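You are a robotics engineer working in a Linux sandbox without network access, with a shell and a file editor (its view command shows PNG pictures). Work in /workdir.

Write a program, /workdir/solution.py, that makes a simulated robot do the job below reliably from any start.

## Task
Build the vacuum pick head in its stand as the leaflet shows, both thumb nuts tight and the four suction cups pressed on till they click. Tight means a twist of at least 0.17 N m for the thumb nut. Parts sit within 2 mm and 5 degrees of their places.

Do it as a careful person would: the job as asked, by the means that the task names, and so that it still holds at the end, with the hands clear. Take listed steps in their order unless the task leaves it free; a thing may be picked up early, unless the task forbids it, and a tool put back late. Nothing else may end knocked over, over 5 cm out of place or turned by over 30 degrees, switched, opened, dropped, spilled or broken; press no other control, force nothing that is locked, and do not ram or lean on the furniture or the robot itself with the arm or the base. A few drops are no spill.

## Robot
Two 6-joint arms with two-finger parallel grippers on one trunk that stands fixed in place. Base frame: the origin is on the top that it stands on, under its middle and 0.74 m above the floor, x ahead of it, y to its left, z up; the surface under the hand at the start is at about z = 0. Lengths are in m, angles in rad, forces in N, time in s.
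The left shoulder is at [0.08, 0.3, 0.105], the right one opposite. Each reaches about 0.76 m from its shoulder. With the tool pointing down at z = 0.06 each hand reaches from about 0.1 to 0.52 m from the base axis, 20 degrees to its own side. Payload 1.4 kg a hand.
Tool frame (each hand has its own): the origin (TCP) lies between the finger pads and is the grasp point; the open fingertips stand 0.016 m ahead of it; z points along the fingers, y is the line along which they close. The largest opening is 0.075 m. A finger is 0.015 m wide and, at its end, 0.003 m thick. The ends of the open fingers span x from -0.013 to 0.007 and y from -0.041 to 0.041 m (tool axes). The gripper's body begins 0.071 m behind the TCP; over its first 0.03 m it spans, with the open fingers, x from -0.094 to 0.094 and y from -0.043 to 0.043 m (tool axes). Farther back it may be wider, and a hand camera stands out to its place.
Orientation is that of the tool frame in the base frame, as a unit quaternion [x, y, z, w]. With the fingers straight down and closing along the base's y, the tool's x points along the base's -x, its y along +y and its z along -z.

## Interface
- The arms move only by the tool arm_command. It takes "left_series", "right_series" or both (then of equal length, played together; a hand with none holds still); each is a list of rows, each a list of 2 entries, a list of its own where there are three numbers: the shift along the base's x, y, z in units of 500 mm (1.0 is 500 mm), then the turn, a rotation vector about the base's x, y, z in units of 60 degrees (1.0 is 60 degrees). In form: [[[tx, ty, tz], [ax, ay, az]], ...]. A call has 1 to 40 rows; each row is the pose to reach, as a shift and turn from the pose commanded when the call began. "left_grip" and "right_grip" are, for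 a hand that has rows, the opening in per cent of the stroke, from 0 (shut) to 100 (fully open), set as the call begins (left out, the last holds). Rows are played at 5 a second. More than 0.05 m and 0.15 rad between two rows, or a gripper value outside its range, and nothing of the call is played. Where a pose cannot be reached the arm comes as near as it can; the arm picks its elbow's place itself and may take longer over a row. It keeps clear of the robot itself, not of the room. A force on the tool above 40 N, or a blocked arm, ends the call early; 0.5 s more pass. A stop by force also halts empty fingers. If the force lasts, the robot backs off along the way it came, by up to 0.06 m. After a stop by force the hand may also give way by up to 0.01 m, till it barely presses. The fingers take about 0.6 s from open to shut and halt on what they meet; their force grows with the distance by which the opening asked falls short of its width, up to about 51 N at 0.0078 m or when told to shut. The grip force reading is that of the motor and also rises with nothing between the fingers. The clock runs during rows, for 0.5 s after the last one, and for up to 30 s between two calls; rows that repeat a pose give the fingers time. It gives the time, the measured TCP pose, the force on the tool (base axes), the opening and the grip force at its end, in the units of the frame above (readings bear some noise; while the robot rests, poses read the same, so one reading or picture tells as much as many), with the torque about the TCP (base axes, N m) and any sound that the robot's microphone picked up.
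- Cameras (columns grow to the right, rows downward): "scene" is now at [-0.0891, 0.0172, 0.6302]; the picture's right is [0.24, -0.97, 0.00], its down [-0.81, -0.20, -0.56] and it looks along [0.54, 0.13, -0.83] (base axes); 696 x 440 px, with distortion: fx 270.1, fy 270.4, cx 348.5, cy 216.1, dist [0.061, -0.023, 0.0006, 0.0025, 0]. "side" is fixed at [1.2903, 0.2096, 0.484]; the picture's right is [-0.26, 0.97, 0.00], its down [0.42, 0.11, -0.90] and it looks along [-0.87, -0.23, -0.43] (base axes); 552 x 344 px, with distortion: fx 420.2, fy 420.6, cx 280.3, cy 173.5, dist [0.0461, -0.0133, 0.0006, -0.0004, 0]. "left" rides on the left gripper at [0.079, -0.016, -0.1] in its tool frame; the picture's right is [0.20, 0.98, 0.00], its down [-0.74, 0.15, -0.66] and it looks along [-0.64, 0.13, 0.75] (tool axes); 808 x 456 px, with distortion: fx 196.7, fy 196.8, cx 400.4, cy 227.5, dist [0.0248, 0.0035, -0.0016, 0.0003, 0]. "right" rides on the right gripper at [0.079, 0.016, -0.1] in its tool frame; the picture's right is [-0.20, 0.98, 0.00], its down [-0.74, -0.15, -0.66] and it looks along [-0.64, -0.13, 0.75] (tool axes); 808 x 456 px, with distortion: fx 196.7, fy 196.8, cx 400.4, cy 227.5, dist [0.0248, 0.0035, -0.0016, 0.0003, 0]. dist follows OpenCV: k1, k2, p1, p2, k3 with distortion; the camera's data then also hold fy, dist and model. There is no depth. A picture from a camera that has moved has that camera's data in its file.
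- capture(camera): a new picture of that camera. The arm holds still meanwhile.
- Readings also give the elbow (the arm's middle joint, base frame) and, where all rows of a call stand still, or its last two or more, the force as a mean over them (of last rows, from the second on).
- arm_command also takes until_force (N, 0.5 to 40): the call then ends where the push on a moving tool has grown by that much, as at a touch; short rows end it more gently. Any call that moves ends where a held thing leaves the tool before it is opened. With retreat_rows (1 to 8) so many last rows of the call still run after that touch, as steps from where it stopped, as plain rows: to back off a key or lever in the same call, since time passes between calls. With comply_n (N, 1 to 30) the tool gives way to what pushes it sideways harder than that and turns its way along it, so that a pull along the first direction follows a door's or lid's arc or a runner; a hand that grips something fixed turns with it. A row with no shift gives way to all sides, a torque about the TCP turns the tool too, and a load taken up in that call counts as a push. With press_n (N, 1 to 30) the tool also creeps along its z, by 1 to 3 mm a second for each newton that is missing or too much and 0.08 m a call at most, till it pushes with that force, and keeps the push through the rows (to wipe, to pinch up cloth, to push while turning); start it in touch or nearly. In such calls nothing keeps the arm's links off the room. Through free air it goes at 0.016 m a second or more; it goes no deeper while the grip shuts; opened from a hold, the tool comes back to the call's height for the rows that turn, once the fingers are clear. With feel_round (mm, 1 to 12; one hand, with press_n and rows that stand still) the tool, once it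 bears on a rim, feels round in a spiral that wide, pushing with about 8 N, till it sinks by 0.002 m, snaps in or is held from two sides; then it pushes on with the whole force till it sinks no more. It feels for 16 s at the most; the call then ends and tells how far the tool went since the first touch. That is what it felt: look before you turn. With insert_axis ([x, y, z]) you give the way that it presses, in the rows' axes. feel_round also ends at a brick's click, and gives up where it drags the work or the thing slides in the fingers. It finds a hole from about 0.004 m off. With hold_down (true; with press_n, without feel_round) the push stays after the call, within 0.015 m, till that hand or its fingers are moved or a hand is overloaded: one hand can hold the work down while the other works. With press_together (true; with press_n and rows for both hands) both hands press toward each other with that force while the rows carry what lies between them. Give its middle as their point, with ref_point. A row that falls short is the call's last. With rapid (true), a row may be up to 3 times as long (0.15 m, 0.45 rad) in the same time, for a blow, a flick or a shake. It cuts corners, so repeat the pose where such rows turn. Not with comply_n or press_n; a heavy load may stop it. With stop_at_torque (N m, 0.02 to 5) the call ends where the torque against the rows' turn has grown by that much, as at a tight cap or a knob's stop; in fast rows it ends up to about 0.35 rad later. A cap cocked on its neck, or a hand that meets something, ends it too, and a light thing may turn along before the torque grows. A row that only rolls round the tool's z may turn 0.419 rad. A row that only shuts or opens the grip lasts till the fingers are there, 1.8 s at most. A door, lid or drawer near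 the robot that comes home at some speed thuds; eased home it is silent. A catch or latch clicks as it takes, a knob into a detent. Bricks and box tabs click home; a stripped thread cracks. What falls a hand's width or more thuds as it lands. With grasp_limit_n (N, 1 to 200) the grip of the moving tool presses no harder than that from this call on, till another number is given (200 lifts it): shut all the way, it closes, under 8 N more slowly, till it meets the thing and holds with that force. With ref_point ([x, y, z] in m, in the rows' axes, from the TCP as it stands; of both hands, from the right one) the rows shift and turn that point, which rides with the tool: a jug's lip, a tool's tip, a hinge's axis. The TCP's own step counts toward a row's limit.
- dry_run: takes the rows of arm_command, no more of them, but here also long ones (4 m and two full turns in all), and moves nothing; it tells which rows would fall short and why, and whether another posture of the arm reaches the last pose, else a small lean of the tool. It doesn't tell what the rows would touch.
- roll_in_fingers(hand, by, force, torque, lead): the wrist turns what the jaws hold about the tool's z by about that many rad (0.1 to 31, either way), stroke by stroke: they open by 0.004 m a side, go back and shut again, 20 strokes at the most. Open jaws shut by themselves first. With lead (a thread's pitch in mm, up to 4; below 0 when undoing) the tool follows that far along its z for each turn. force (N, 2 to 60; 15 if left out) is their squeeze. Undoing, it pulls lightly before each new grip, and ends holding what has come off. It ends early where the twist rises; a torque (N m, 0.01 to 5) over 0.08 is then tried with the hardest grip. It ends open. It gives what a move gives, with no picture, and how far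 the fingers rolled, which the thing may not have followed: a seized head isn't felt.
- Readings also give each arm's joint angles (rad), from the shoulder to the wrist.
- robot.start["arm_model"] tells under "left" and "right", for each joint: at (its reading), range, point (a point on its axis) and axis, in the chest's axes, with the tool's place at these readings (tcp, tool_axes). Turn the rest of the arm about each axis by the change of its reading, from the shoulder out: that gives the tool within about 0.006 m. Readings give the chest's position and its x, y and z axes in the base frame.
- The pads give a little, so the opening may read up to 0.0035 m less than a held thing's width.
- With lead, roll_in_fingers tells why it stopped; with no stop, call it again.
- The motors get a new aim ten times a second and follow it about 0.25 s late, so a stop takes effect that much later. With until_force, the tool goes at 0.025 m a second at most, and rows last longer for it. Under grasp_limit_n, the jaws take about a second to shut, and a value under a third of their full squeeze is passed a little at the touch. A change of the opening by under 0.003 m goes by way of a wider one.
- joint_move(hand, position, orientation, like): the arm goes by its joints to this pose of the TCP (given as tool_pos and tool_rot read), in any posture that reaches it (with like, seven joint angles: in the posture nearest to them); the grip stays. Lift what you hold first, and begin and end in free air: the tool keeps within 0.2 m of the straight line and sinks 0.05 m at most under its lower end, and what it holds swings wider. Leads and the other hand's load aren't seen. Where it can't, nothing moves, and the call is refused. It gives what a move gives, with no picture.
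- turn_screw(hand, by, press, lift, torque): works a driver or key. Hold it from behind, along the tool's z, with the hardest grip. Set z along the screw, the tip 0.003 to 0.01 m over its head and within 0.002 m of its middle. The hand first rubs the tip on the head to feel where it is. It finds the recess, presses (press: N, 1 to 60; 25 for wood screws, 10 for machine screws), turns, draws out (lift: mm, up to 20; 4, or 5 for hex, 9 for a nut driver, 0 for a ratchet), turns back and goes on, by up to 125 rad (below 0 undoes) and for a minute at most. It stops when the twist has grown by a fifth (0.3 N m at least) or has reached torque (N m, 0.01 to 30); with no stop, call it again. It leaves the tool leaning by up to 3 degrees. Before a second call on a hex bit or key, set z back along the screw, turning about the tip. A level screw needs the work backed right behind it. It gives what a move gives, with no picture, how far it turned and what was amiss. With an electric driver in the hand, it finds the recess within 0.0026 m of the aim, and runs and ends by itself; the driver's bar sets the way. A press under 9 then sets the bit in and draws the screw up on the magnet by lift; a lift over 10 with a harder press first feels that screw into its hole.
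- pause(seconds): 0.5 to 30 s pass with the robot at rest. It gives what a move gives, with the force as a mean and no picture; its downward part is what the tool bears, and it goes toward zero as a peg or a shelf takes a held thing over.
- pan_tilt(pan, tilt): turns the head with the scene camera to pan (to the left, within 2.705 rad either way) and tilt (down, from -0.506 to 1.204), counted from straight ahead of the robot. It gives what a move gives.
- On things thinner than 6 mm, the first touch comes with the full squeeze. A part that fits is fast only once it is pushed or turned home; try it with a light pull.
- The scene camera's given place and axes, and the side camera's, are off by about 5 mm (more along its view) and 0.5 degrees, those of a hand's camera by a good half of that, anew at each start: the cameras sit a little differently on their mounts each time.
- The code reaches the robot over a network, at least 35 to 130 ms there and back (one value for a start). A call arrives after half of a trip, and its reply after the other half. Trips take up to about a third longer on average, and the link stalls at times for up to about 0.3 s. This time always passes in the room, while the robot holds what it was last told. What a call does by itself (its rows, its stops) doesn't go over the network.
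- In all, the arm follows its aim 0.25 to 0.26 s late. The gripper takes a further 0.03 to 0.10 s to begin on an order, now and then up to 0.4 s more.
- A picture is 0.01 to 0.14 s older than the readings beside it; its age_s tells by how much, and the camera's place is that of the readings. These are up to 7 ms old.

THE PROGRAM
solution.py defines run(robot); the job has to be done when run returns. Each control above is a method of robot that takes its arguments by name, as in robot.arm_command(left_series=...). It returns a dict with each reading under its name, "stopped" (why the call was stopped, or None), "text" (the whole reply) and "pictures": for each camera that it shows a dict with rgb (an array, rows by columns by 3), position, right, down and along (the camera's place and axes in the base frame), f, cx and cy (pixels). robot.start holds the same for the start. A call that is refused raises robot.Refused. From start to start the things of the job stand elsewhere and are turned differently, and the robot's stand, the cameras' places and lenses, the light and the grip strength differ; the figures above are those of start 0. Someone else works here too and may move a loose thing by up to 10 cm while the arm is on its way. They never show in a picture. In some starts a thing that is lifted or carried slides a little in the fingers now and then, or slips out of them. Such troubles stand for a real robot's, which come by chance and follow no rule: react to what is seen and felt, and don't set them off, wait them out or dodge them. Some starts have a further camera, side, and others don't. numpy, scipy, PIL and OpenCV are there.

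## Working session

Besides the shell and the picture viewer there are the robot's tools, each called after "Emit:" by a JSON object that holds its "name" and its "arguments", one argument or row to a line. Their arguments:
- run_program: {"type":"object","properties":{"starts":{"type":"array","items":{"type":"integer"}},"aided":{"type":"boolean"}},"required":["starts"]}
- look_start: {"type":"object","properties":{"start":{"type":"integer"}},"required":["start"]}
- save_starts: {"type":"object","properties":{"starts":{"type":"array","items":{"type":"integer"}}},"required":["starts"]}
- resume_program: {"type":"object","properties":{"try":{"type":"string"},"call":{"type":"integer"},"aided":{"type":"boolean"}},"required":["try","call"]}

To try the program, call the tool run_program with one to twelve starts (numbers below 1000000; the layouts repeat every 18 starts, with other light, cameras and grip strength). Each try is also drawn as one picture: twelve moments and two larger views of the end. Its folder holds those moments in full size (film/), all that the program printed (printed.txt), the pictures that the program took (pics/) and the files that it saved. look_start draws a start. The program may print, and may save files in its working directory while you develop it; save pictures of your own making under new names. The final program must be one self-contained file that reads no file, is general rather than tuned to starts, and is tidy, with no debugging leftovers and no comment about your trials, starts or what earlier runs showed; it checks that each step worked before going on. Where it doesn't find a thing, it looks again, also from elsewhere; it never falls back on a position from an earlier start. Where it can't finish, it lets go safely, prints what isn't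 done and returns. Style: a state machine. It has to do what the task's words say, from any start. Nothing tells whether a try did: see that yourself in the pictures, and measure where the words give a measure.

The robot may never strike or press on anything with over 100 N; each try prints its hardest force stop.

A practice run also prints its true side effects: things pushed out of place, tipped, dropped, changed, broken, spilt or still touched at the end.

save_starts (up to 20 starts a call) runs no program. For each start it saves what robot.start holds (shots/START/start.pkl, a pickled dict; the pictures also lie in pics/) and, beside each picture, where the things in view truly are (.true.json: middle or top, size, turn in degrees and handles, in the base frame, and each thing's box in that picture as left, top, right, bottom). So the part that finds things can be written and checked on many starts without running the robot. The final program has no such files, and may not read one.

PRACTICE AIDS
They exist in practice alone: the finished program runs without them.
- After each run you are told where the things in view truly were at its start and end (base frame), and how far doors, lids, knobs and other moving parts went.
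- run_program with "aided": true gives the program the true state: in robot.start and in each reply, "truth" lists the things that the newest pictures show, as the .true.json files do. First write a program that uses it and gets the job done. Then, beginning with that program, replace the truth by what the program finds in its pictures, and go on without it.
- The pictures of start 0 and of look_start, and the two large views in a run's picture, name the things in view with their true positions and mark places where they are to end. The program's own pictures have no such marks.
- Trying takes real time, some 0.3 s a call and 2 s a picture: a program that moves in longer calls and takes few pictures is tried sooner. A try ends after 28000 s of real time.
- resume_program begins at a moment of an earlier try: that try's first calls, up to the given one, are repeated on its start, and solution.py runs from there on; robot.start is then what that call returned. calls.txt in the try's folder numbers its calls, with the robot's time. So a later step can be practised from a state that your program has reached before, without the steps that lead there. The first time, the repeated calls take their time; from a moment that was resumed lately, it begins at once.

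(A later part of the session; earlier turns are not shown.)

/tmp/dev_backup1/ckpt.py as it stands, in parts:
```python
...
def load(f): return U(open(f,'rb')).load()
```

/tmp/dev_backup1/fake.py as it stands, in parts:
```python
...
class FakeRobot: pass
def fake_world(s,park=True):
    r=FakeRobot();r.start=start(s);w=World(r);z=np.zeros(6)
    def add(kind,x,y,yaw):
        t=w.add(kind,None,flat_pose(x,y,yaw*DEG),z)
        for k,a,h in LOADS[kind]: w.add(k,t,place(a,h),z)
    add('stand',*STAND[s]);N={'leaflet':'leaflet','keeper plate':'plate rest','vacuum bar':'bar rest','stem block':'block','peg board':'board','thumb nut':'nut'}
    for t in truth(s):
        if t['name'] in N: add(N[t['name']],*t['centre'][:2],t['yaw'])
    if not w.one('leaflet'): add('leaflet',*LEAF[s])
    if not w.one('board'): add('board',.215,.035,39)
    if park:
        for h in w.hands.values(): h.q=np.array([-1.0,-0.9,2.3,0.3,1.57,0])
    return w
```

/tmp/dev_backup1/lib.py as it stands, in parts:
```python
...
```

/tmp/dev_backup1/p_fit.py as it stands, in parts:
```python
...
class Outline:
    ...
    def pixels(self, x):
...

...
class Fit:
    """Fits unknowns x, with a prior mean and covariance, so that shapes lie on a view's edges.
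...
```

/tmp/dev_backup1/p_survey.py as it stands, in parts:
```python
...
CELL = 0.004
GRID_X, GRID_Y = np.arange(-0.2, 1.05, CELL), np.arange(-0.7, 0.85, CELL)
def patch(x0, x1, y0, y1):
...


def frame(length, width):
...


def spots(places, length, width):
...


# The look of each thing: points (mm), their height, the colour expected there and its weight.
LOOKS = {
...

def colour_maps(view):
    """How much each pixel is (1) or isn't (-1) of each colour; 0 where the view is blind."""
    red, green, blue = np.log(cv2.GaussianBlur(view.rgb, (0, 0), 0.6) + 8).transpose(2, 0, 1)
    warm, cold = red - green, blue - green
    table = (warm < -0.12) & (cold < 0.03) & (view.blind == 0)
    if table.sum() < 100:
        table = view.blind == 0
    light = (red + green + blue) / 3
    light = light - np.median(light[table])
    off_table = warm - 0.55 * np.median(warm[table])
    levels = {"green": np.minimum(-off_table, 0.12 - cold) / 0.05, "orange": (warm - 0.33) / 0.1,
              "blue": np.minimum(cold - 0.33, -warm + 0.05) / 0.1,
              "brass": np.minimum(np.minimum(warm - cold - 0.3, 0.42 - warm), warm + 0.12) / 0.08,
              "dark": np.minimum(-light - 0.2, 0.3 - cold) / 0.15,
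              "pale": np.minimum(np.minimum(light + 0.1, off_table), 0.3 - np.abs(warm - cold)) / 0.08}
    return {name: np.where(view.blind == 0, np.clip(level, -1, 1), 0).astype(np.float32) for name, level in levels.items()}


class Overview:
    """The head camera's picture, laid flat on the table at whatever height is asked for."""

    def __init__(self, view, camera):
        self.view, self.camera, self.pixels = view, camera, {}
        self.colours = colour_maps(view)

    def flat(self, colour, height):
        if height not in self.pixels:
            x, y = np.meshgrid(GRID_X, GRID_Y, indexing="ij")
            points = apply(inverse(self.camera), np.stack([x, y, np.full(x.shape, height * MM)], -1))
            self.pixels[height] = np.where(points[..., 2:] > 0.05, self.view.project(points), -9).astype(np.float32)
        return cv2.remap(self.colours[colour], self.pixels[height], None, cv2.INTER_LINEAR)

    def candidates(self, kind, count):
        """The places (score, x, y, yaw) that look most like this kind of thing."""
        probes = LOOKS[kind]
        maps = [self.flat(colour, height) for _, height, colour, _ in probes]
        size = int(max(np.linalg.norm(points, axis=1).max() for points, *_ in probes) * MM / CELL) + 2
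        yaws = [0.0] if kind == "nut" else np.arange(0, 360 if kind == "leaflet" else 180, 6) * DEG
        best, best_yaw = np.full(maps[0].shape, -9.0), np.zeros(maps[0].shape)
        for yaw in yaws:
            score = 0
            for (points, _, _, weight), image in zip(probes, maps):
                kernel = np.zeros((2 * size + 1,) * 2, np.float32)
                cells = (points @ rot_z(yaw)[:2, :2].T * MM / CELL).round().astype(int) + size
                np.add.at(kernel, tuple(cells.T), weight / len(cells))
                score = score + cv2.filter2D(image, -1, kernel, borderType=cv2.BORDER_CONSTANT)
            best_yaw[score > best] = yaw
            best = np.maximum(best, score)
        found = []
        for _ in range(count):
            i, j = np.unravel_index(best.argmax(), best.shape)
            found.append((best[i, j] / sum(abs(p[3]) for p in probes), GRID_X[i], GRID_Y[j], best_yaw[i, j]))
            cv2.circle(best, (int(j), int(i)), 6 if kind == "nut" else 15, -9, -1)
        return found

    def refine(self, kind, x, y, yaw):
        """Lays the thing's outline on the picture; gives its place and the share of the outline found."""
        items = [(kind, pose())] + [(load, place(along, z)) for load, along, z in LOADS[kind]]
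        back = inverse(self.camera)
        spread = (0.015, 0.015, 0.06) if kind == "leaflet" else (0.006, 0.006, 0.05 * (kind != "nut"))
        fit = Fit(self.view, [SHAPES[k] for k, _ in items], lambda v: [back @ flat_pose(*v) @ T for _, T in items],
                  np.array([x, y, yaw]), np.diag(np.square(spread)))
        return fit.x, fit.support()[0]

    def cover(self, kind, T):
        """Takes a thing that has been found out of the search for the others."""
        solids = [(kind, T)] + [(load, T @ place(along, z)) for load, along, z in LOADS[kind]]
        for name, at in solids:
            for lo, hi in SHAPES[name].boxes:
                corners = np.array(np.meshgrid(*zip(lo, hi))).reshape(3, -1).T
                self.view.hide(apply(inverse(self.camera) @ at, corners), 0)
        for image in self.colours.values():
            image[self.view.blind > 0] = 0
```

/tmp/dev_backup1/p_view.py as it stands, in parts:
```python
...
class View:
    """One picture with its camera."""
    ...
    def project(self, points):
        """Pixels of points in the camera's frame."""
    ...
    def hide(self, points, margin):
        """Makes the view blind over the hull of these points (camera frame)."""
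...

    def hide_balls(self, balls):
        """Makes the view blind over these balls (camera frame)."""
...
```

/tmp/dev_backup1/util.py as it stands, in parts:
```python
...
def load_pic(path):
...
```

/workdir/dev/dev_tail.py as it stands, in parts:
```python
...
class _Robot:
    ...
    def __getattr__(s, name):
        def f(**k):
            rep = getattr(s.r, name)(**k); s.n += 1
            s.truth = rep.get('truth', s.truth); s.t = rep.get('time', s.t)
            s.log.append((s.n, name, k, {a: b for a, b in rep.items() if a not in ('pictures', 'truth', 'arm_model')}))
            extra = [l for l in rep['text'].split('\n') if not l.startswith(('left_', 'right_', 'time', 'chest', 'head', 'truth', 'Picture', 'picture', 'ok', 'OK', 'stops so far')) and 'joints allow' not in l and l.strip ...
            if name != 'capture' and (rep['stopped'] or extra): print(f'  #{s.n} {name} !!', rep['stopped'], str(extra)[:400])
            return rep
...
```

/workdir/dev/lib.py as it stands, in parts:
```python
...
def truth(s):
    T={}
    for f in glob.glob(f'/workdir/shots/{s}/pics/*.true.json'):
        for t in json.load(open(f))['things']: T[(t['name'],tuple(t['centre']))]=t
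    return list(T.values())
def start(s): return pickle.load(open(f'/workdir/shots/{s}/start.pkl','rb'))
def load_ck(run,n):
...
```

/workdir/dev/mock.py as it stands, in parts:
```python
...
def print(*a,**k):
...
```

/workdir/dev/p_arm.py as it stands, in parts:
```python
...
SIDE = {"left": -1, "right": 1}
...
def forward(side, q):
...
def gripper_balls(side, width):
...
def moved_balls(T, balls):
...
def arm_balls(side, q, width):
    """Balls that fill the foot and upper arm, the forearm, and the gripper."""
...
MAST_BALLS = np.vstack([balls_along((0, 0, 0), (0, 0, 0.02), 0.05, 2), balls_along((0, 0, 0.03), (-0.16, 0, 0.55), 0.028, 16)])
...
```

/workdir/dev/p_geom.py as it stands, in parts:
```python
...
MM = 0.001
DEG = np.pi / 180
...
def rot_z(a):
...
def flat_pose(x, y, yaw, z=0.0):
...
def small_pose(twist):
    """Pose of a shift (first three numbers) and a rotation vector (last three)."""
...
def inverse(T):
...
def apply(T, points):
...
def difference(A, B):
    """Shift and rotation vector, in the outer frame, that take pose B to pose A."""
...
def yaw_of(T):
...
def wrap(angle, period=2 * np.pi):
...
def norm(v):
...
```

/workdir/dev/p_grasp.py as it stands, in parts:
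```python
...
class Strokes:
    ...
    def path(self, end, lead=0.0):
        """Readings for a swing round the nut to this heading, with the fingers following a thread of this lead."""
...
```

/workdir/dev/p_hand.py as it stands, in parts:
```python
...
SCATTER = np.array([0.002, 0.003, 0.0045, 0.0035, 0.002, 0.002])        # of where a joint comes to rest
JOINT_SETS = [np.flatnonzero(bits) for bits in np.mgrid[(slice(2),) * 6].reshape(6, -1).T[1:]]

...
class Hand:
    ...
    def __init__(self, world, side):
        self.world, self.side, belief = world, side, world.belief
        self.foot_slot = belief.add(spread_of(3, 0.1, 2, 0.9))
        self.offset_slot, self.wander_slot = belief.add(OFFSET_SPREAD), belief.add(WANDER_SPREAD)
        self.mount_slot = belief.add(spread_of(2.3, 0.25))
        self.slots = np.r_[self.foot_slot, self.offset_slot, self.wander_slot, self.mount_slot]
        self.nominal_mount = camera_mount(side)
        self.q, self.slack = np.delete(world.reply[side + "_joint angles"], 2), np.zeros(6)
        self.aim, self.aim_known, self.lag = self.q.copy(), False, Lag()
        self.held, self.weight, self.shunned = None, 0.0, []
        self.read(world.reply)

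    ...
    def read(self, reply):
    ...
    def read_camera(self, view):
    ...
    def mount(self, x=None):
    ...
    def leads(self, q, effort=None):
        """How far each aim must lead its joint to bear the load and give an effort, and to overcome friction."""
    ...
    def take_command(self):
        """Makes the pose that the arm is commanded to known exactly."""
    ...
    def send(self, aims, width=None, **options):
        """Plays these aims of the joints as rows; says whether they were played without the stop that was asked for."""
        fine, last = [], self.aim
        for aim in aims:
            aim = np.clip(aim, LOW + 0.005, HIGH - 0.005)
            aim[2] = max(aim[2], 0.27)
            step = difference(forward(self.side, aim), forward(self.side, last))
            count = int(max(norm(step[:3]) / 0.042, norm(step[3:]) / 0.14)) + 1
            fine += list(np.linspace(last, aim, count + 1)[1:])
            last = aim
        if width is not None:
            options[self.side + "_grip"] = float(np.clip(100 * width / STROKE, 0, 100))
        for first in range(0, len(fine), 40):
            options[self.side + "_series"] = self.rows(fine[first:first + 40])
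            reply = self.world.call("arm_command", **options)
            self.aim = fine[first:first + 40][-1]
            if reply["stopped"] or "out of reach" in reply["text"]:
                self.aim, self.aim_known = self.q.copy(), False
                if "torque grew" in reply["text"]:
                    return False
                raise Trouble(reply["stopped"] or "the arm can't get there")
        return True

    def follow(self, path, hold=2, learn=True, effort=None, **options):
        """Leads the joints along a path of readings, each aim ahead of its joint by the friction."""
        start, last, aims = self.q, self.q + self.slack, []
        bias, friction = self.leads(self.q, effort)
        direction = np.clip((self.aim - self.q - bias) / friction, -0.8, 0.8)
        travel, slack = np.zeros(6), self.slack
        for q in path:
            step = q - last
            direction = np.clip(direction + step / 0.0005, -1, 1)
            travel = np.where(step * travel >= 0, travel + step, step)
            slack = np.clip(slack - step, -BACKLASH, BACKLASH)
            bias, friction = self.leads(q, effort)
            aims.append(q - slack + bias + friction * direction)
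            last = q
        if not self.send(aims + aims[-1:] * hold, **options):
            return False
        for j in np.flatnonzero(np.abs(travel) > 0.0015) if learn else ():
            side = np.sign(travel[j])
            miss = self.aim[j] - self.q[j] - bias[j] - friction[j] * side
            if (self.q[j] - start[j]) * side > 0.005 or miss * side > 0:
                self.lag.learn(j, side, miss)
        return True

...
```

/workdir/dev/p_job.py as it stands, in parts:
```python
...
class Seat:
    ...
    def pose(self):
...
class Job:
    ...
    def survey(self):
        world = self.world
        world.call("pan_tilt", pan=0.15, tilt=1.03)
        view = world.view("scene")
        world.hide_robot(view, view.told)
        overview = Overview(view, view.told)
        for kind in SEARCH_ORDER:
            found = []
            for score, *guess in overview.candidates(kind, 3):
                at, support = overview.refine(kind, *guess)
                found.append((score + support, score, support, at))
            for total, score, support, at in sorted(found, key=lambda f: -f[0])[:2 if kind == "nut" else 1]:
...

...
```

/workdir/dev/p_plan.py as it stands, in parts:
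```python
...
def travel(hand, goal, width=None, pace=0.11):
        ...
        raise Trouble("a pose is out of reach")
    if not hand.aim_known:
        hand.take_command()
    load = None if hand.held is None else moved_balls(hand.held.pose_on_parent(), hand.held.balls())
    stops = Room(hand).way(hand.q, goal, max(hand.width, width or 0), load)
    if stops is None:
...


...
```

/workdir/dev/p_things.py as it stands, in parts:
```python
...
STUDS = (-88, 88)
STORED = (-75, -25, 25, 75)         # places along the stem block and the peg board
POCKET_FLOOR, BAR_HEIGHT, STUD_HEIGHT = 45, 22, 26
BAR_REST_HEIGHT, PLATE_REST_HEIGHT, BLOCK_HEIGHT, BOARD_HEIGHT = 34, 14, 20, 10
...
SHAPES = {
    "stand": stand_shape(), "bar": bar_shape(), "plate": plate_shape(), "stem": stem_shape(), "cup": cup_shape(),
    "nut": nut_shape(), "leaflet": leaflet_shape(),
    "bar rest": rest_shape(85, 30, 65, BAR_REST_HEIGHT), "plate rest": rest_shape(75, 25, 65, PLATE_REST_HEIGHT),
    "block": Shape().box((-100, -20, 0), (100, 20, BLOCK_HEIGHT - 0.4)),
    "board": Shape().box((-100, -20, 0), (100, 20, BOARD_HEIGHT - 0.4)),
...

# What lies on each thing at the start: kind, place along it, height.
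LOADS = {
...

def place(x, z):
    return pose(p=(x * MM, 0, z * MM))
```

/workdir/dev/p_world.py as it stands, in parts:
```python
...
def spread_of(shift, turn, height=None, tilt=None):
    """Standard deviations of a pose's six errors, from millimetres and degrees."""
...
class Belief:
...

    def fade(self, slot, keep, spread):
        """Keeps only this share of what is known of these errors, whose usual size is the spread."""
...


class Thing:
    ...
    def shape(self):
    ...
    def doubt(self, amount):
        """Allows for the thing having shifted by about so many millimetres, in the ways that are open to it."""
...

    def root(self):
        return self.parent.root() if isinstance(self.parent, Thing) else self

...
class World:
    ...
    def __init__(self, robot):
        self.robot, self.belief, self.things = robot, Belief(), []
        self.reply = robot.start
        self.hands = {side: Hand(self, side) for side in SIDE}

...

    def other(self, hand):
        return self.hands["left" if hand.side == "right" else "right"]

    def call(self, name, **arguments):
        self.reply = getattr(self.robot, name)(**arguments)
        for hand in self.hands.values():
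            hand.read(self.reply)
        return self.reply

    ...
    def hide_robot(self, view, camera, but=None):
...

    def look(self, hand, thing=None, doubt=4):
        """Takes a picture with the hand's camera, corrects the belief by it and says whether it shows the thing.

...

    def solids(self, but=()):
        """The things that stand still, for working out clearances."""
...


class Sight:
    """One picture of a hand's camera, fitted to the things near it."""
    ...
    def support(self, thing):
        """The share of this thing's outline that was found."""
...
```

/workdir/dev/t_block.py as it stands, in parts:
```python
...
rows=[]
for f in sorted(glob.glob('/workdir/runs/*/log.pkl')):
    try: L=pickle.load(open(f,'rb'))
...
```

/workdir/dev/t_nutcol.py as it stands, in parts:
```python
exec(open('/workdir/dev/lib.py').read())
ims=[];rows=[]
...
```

View /tmp/a.png

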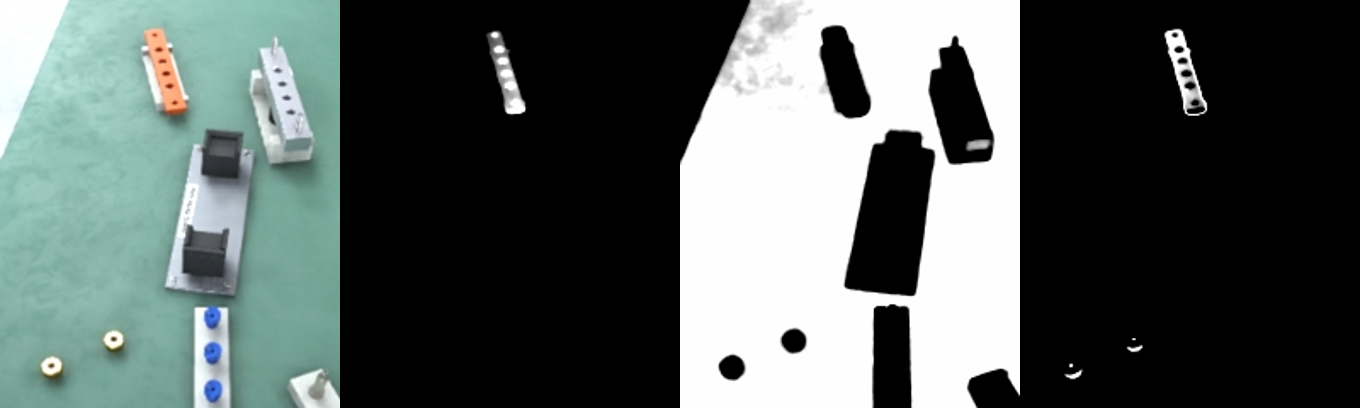

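```bash
cd /workdir/dev && python3 - <<'E'
# ---- survey
s=open('p_survey.py').read()
a=s.index("# The look of each thing");b=s.index("def colour_maps")
s=s[:a]+'''def look_of(kind, loads):
    """Points (mm) of a thing that bears these loads, their height, the colour expected there and its weight."""
    stored = [local[0, 3] / MM for _, local in loads] or STORED
    return {
        "leaflet": [(patch(-200, 200, -88, -78), 27, "pale", 1), (patch(-200, 200, -32, -22), 133, "pale", 1),
                    (patch(-200, 200, 24, 34), 243, "pale", 1), (patch(-200, 200, -125, -108), 0, "pale", -1.5),
                    (patch(-200, 200, 50, 60), 290, "pale", -1), (spots((-230, 230), 8, 6) + (0, -60), 70, "pale", -1)],
        "stand": [(spots((-91, 91), 16, 22), 50, "dark", 2), (patch(-30, 30, -20, 20), 8, "dark", -0.5),
                  (frame(131, 41), 8, "green", -1), (frame(148, 58), 0, "green", 1)],
        "plate rest": [(on_load(frame(100, 13), loads), 21, "orange", 2), (on_load(frame(114, 27), loads), 21, "orange", -1)],
        "board": [(spots(stored, 5, 5), 25, "blue", 2), (frame(97, 17), 10, "pale", 1), (frame(114, 34), 0, "green", 1),
                  (spots((-50, 0, 50), 3, 3), 25, "blue", -0.5)],
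        "block": [(frame(97, 17), 20, "pale", 2), (frame(118, 38), 10, "green", 1.5), (spots(STORED, 5, 5), 35, "blue", -0.7)],
        "bar rest": [(on_load(frame(100, 15), loads), 56, colour, weight) for colour, weight in (("green", -1), ("dark", -0.5), ("orange", -0.5))]
        + [(frame(82, 27), 15, "green", -1), (frame(125, 50), 30, "green", 1.5)],
        "nut": [(frame(9, 9), 12, "brass", 1), (frame(9, 9), 12, "green", -1.5), (frame(25, 25), 6, "green", 1.5)],
    }[kind]


def on_load(points, loads):
    return points @ loads[0][1][:2, :2].T + loads[0][1][:2, 3] / MM if loads else points


'''+s[b:]
s=s.replace('''"orange": (warm - 0.33) / 0.1,''','''"orange": np.minimum(off_table - 0.25, warm - cold - 0.2) / 0.1,''')
s=s.replace('''np.minimum(np.minimum(warm - cold - 0.3, 0.42 - warm), warm + 0.12) / 0.08,''','''np.minimum(np.maximum(warm - cold - 0.15, red - 5.4), off_table) / 0.08,''')
a=s.index("class Overview")
s=s[:a]+'''class Overview:
    """A picture of the table, laid flat at whatever height is asked for.

    camera_of(x) gives the camera's pose, which depends on the errors in the given slots of the belief."""

    def __init__(self, view, camera_of, slots, x):
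        self.view, self.camera_of, self.slots, self.camera = view, camera_of, slots, camera_of(x)
        self.colours, self.pixels = colour_maps(view), {}

    def flat(self, colour, height):
        if height not in self.pixels:
            x, y = np.meshgrid(GRID_X, GRID_Y, indexing="ij")
            points = apply(inverse(self.camera), np.stack([x, y, np.full(x.shape, height * MM)], -1))
            self.pixels[height] = np.where(points[..., 2:] > 0.05, self.view.project(points), -9).astype(np.float32)
        return cv2.remap(self.colours[colour], self.pixels[height], None, cv2.INTER_LINEAR)

    def candidates(self, kind, loads, near):
        """The three places (score, x, y, yaw) that look most like this thing, anywhere or near a pose."""
        probes = look_of(kind, loads)
        maps = [self.flat(colour, height) for _, height, colour, _ in probes]
        size = int(max(np.linalg.norm(points, axis=1).max() for points, *_ in probes) * MM / CELL) + 2
        yaws = np.arange(0, 360 if kind == "leaflet" else 180, 6) * DEG if near is None else yaw_of(near) + np.arange(-84, 90, 6) * DEG
        best, best_yaw = np.full(maps[0].shape, -9.0), np.zeros(maps[0].shape)
        for yaw in yaws[:1] if kind == "nut" else yaws:
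            score = 0
            for (points, _, _, weight), image in zip(probes, maps):
                kernel = np.zeros((2 * size + 1,) * 2, np.float32)
                cells = (points @ rot_z(yaw)[:2, :2].T * MM / CELL).round().astype(int) + size
                np.add.at(kernel, tuple(cells.T), weight / len(cells))
                score = score + cv2.filter2D(image, -1, kernel, borderType=cv2.BORDER_CONSTANT)
            best_yaw[score > best] = yaw
            best = np.maximum(best, score)
        if near is not None:
            best[np.hypot(GRID_X[:, None] - near[0, 3], GRID_Y - near[1, 3]) > 0.2] = -9
        for _ in range(3):
            i, j = np.unravel_index(best.argmax(), best.shape)
            yield best[i, j] / sum(abs(p[3]) for p in probes), GRID_X[i], GRID_Y[j], best_yaw[i, j]
            cv2.circle(best, (int(j), int(i)), 6 if kind == "nut" else 15, -9, -1)

    def find(self, kind, loads, near=None):
        """How sure it is, by its colours and its outline, that the thing stands at the likeliest pose, and that pose."""
        items, back, found = [(kind, pose()), *loads], inverse(self.camera), []
        spread = (0.015, 0.015, 0.06) if kind == "leaflet" else (0.006, 0.006, 0.05 * (kind != "nut"))
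        for score, *guess in self.candidates(kind, loads, near):
            fit = Fit(self.view, [SHAPES[k] for k, _ in items], lambda v: [back @ flat_pose(*v) @ T for _, T in items],
                      np.array(guess), np.diag(np.square(spread)))
            found.append((score + fit.support()[0] * (0.4 if kind == "nut" else 1) + 0.5 * (kind == "nut"), flat_pose(*fit.x)))
        return max(found, key=lambda item: item[0])

    def slopes(self, T, x):
        """How the pose of a thing that was found at T goes with the errors of the camera's pose."""
        own, slopes = inverse(self.camera) @ T, np.zeros((6, len(self.slots)))
        for k, slot in enumerate(self.slots):
            camera = self.camera_of(x + 1e-4 * (np.arange(len(x)) == slot))
            seen = camera @ own
            sight = seen[:3, 3] - camera[:3, 3]
            slopes[:3, k] = apply(inverse(T), seen[:3, 3] - sight * (seen[2, 3] - T[2, 3]) / sight[2]) * 1e4
            slopes[5, k] = wrap(yaw_of(seen) - yaw_of(T)) * 1e4
        return slopes

    def cover(self, shape, T):
        """Takes a thing that has been found out of the search for the others."""
        for lo, hi in shape.boxes + [((x - r, y - r, z0), (x + r, y + r, z1)) for x, y, z0, z1, r in shape.cylinders]:
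            corners = apply(inverse(self.camera) @ T, list(product(*zip(lo, hi))))
            if corners[:, 2].min() > 0.02:
                self.view.hide(corners, 0)
        for image in self.colours.values():
            image[self.view.blind > 0] = 0
'''
open('p_survey.py','w').write(s)
t=open('p_things.py').read()
a=t.index("# What lies on each thing");b=t.index("SIZES =")
t=t[:a]+'''
def place(x, z):
    return pose(p=(x * MM, 0, z * MM))


# What lies on each thing at the start, and where.
LOADS = {
    "stand": [], "leaflet": [], "nut": [],
    "bar rest": [("bar", place(0, BAR_REST_HEIGHT))],
    "plate rest": [("plate", place(0, PLATE_REST_HEIGHT))],
    "block": [("stem", place(x, BLOCK_HEIGHT)) for x in STORED],
    "board": [("cup", place(x, BOARD_HEIGHT)) for x in STORED],
}

'''+t[b:t.rindex("\n\ndef place")]
open('p_things.py','w').write(t)
f=open('fake.py').read().replace("for k,a,h in LOADS[kind]: w.add(k,t,place(a,h),z)","for k,T in LOADS[kind]: w.add(k,t,T,z)");open('fake.py','w').write(f)
E
cat > t_survey2.py <<'E'
exec(open('/workdir/dev/lib.py').read())
NAME={'leaflet':'leaflet','plate rest':'keeper plate','bar rest':'vacuum bar','block':'stem block','board':'peg board','nut':'thumb nut','stand':'x'}
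R={};jobs=[]
if sys.argv[1]=='runs':
  for d in sorted(glob.glob('/workdir/runs/02[01]_*')+glob.glob('/workdir/runs/019_*')):
    f=sorted(glob.glob(d+'/pics/*scene.png'));L=pickle.load(open(d+'/log.pkl','rb'))
    jobs.append((int(d.split('start')[1]),load_pic(f[-1]),[l[3] for l in L if l[1]=='pan_tilt'][0],None))
else:
  for s in sorted(int(x) for x in os.listdir('/workdir/shots'))[int(sys.argv[1])::2]:
    if os.path.exists(f'/workdir/shots/{s}/start.pkl'): d=start(s);jobs.append((s,d['pictures']['scene'],d,json.load(open(f'/workdir/shots/{s}/pics/000_scene.true.json'))['things']))
for s,p,rep,seen in jobs:
    view=View(p);TT=truth(s%18)
    for side in SIDE: view.hide_balls(moved_balls(inverse(view.told),np.vstack(arm_balls(side,np.delete(rep[side+'_joint angles'],2),.075))))
    view.hide_balls(moved_balls(inverse(view.told),MAST_BALLS));o=Overview(view,lambda x:view.told,[],None)
    for kind in ("leaflet", "stand", "plate rest", "board", "block", "bar rest", "nut","nut"):
        sure,T=o.find(kind,LOADS[kind]);e=[norm(T[:2,3]-t['centre'][:2]) for t in TT if t['name']==NAME[kind]]
        ok=(min(e)<.045) if e else sure>1.3
        R.setdefault(kind+(' ok' if ok else ' WRONG'),[]).append((round(sure,2),s))
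        if ok or kind=='leaflet':
            for k,L in [(kind,pose())]+LOADS[kind]: o.cover(SHAPES[k],T@L)
    for kind in ("stand", "plate rest", "board", "block", "bar rest", "nut"): R.setdefault(kind+' WRONG',[]).append((round(o.find(kind,LOADS[kind])[0],2),s))
for k,v in sorted(R.items()): print(k,len(v),' '.join(f'{a}({b})' for a,b in sorted(v,reverse='WRONG' in k)[:6]))
E
(OMP_NUM_THREADS=1 python3 t_survey2.py 0 > /tmp/m1.txt 2>&1 &) ; OMP_NUM_THREADS=1 python3 t_survey2.py runs > /tmp/m2.txt 2>&1; sleep 30; cat /tmp/m1.txt /tmp/m2.txt
```

```text
bar rest WRONG 22 0.99(3) 0.94(8) 0.92(15) 0.92(12) 0.88(17) 0.88(17)
bar rest ok 22 1.6(17) 1.61(17) 1.69(11) 1.69(11) 1.69(12) 1.71(11)
block WRONG 22 1.02(9) 0.89(15) 0.87(12) 0.86(2) 0.85(2) 0.84(17)
block ok 22 1.59(8) 1.72(15) 1.74(2) 1.75(2) 1.76(17) 1.76(17)
board WRONG 22 1.22(17) 1.22(17) 1.22(15) 1.22(12) 1.22(11) 1.22(11)
board ok 22 1.68(2) 1.7(9) 1.71(2) 1.76(3) 1.79(1) 1.79(11)
leaflet ok 22 1.62(15) 1.7(3) 1.71(1) 1.71(1) 1.71(1) 1.76(9)
nut WRONG 22 1.33(3) 1.28(0) 1.27(15) 1.27(10) 1.27(10) 1.24(9)
nut ok 44 1.68(16) 1.69(9) 1.73(0) 1.73(15) 1.74(16) 1.75(0)
plate rest WRONG 22 1.23(11) 1.22(11) 1.21(6) 1.21(0) 1.18(11) 1.18(1)
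plate rest ok 22 1.67(10) 1.71(10) 1.76(11) 1.78(11) 1.78(11) 1.8(2)
stand WRONG 22 0.88(17) 0.88(17) 0.87(8) 0.85(2) 0.85(2) 0.8(12)
stand ok 22 1.6(9) 1.67(17) 1.67(17) 1.75(1) 1.75(1) 1.75(12)
```

```bash
cd /workdir/dev && OMP_NUM_THREADS=1 python3 t_survey2.py 1 > /tmp/m2.txt 2>&1; cat /tmp/m1.txt /tmp/m2.txt
```

```text
Still running in the background as job /tmp/bash_jobs.1000/8eb724ab7635 (pid 6253).
```

```bash
cd /workdir/dev && python3 - <<'E'
# ---- world
s=open('p_world.py').read()
s=s.replace('''    def fade(self, slot, keep, spread):''','''    def tie(self, slot, source, slopes):
        """Adds to these errors what is still unknown of the source's errors, by the given slopes."""
        self.cov[slot, :] += slopes @ self.cov[source, :]
        self.cov[:, slot] += self.cov[:, source] @ slopes.T

    def fade(self, slot, keep, spread):''')
s=s.replace('''    def root(self):''','''    def doubt_widely(self, amount):
        """The same for what it lies on, and for a long part also on its rest."""
        self.root().doubt(amount)
        if isinstance(self.parent, Thing) and self.parent.kind.endswith("rest"):
            self.doubt(amount / 2)

    def root(self):''')
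s=s.replace('''        self.reply = robot.start
''','''        self.reply, self.heard = robot.start, ""
        self.head_slot = self.belief.add(spread_of(5, 0.5, 8))
''')
s=s.replace('''        for hand in self.hands.values():
            hand.read(self.reply)
''','''        self.heard += str(self.reply.get("heard") or "")
        for hand in self.hands.values():
            hand.read(self.reply)
''')
s=s.replace('''    def other(self, hand):''','''    def loads(self, thing):
        return [load for load in self.things if load.parent is thing]

    def other(self, hand):''')
a=s.index("    def look(self");b=s.index("    def solids")
s=s[:a]+'''    def hand_view(self, hand):
        view = self.view(hand.side)
        hand.read_camera(view)
        self.hide_robot(view, hand.camera(), but=hand)
        return view

    def overview(self, hand=None):
        """A new picture of the table, by the head's camera or a hand's."""
        if hand is None:
            view = self.view("scene")
            self.hide_robot(view, view.told)
            return Overview(view, lambda x: view.told @ small_pose(x[self.head_slot]), self.head_slot, self.belief.x)
        view = self.hand_view(hand)
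        view.hide_balls(moved_balls(inverse(hand.mount()), gripper_balls(hand.side, hand.width)))
        return Overview(view, lambda x: hand.pose(x) @ hand.mount(x), hand.slots, self.belief.x)

    def look(self, hand, *things, doubt=4):
        """Takes a picture with the hand's camera, corrects the belief by it and says whether it shows the first thing.

        Where the outline of one of the things is found only in part, it is sought farther off too."""
        view, belief, cov = self.hand_view(hand), self.belief, self.belief.cov
        sight = Sight(self, hand, view)
        for thing in things if doubt else ():
            if sight.support(thing) < 0.8:
                narrow, belief.cov = belief.cov, belief.cov.copy()
                thing.doubt_widely(doubt)
                wider = Sight(self, hand, view)
                if wider.support(thing) > sight.support(thing) + 0.12 and wider.fit.support()[0] > sight.fit.support()[0] - 0.03:
                    sight = wider
                else:
                    belief.cov = narrow
        self.sight, belief.cov = sight, cov
        shown = sight.support(things[0]) > (0.5 if things[0].kind == "stem" else 0.58)
        if shown and sight.fit.support()[0] > 0.45:
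            belief.x, belief.cov = sight.fit.x, sight.fit.cov
        return shown

'''+s[b:]
open('p_world.py','w').write(s)

# ---- hand
s=open('p_hand.py').read()
s=s.replace('''        self.held, self.weight, self.shunned = None, 0.0, []''','''        self.held, self.weight, self.bound_for, self.shunned = None, 0.0, None, []''')
s=s.replace('''                self.aim, self.aim_known = self.q.copy(), False
''','''                self.aim, self.aim_known = self.q + self.leads(self.q)[0], False
''')
s=s.replace('''        if not self.send(aims + aims[-1:] * hold, **options):
            return False
''','''        rests = aims[-1:] * hold
        if norm(difference(forward(self.side, aims[-1]), forward(self.side, last))[:3]) > WIDEST_LEAD:
            rests = [aims[-1], aims[-1] - 1.3 * friction * direction * (direction * bias > 0)]
        if not self.send(aims + rests, **options):
            return False
''').replace("miss = self.aim[j] - self.q[j]","miss = aims[-1][j] - self.q[j]")
s=s.replace('''JOINT_SETS =''','''WIDEST_LEAD = 0.07          # an arm that rests much farther than this from its aim counts as blocked
JOINT_SETS =''')
open('p_hand.py','w').write(s)
s=open('p_plan.py').read()
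s=s.replace('''    if not hand.aim_known:
        hand.take_command()
''','''    if not hand.aim_known:
        hand.take_command()
    hand.bound_for = goal
''')
open('p_plan.py','w').write(s)
E
grep -n "def take_command" -A8 p_hand.py
```

```text
130:    def take_command(self):
131-        """Makes the pose that the arm is commanded to known exactly."""
132-        T = forward(self.side, self.aim)
133-        self.world.call("joint_move", hand=self.side, position=T[:3, 3].tolist(),
134-                        orientation=Rotation.from_matrix(T[:3, :3]).as_quat().tolist(), like=np.insert(self.aim, 2, 0).tolist())
135-        self.aim_known = True
136-
137-    def rows(self, aims):
138-        start = forward(self.side, self.aim)
```

```bash
cat /tmp/m1.txt /tmp/m2.txt
```

```text
bar rest WRONG 39 1.16(12) 1.11(118) 1.1(100) 1.05(0) 1.03(108) 0.99(139)
bar rest ok 17 1.44(12) 1.44(120) 1.66(122) 1.71(137) 1.73(14) 1.75(10)
block WRONG 28 1.26(135) 1.14(12) 0.98(118) 0.98(100) 0.97(104) 0.94(139)
block ok 28 1.66(133) 1.68(122) 1.68(126) 1.75(108) 1.75(113) 1.76(130)
board WRONG 28 1.23(102) 1.22(133) 1.22(130) 1.22(128) 1.22(126) 1.22(120)
board ok 28 1.52(122) 1.53(135) 1.64(104) 1.65(4) 1.65(14) 1.68(130)
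leaflet WRONG 4 1.39(100) 0.71(0) 0.53(118) 0.53(108)
leaflet ok 24 1.19(126) 1.41(10) 1.54(104) 1.55(139) 1.71(106) 1.71(128)
nut WRONG 28 1.51(120) 1.4(12) 1.39(104) 1.32(139) 1.31(2) 1.29(118)
nut ok 56 1.67(133) 1.71(135) 1.72(14) 1.74(8) 1.75(2) 1.75(100)
plate rest WRONG 39 1.22(116) 1.21(108) 1.21(106) 1.21(16) 1.21(6) 1.2(137)
plate rest ok 17 0.88(113) 1.05(111) 1.18(14) 1.18(122) 1.2(139) 1.67(135)
stand WRONG 28 0.94(102) 0.91(8) 0.88(0) 0.83(120) 0.82(133) 0.82(16)
stand ok 28 1.62(14) 1.62(111) 1.63(4) 1.65(128) 1.69(12) 1.69(130)
bar rest WRONG 44 1.01(121) 1.01(121) 0.99(13) 0.98(117) 0.98(103) 0.95(3)
bar rest ok 10 1.66(117) 1.68(11) 1.69(119) 1.7(9) 1.74(13) 1.74(101)
block WRONG 27 1.03(9) 0.97(121) 0.95(138) 0.9(110) 0.9(15) 0.89(117)
block ok 27 1.51(7) 1.59(123) 1.61(138) 1.64(105) 1.66(5) 1.67(115)
board WRONG 27 1.22(136) 1.22(125) 1.22(119) 1.22(115) 1.22(107) 1.22(101)
board ok 27 1.43(117) 1.54(121) 1.58(9) 1.63(103) 1.63(125) 1.64(13)
leaflet ok 27 1.38(136) 1.59(9) 1.67(103) 1.69(121) 1.7(117) 1.71(119)
nut WRONG 27 1.42(129) 1.27(121) 1.27(3) 1.23(1) 1.22(5) 1.21(7)
nut ok 54 1.6(7) 1.64(115) 1.72(105) 1.72(110) 1.72(117) 1.73(9)
plate rest WRONG 37 1.24(11) 1.22(119) 1.18(107) 1.17(115) 1.16(101) 1.15(138)
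plate rest ok 17 0.69(3) 0.86(131) 1.04(125) 1.12(107) 1.2(17) 1.24(103)
stand WRONG 27 1.01(110) 0.95(127) 0.91(121) 0.88(134) 0.83(138) 0.82(105)
stand ok 27 1.61(9) 1.63(13) 1.63(129) 1.64(107) 1.66(17) 1.66(110)
```

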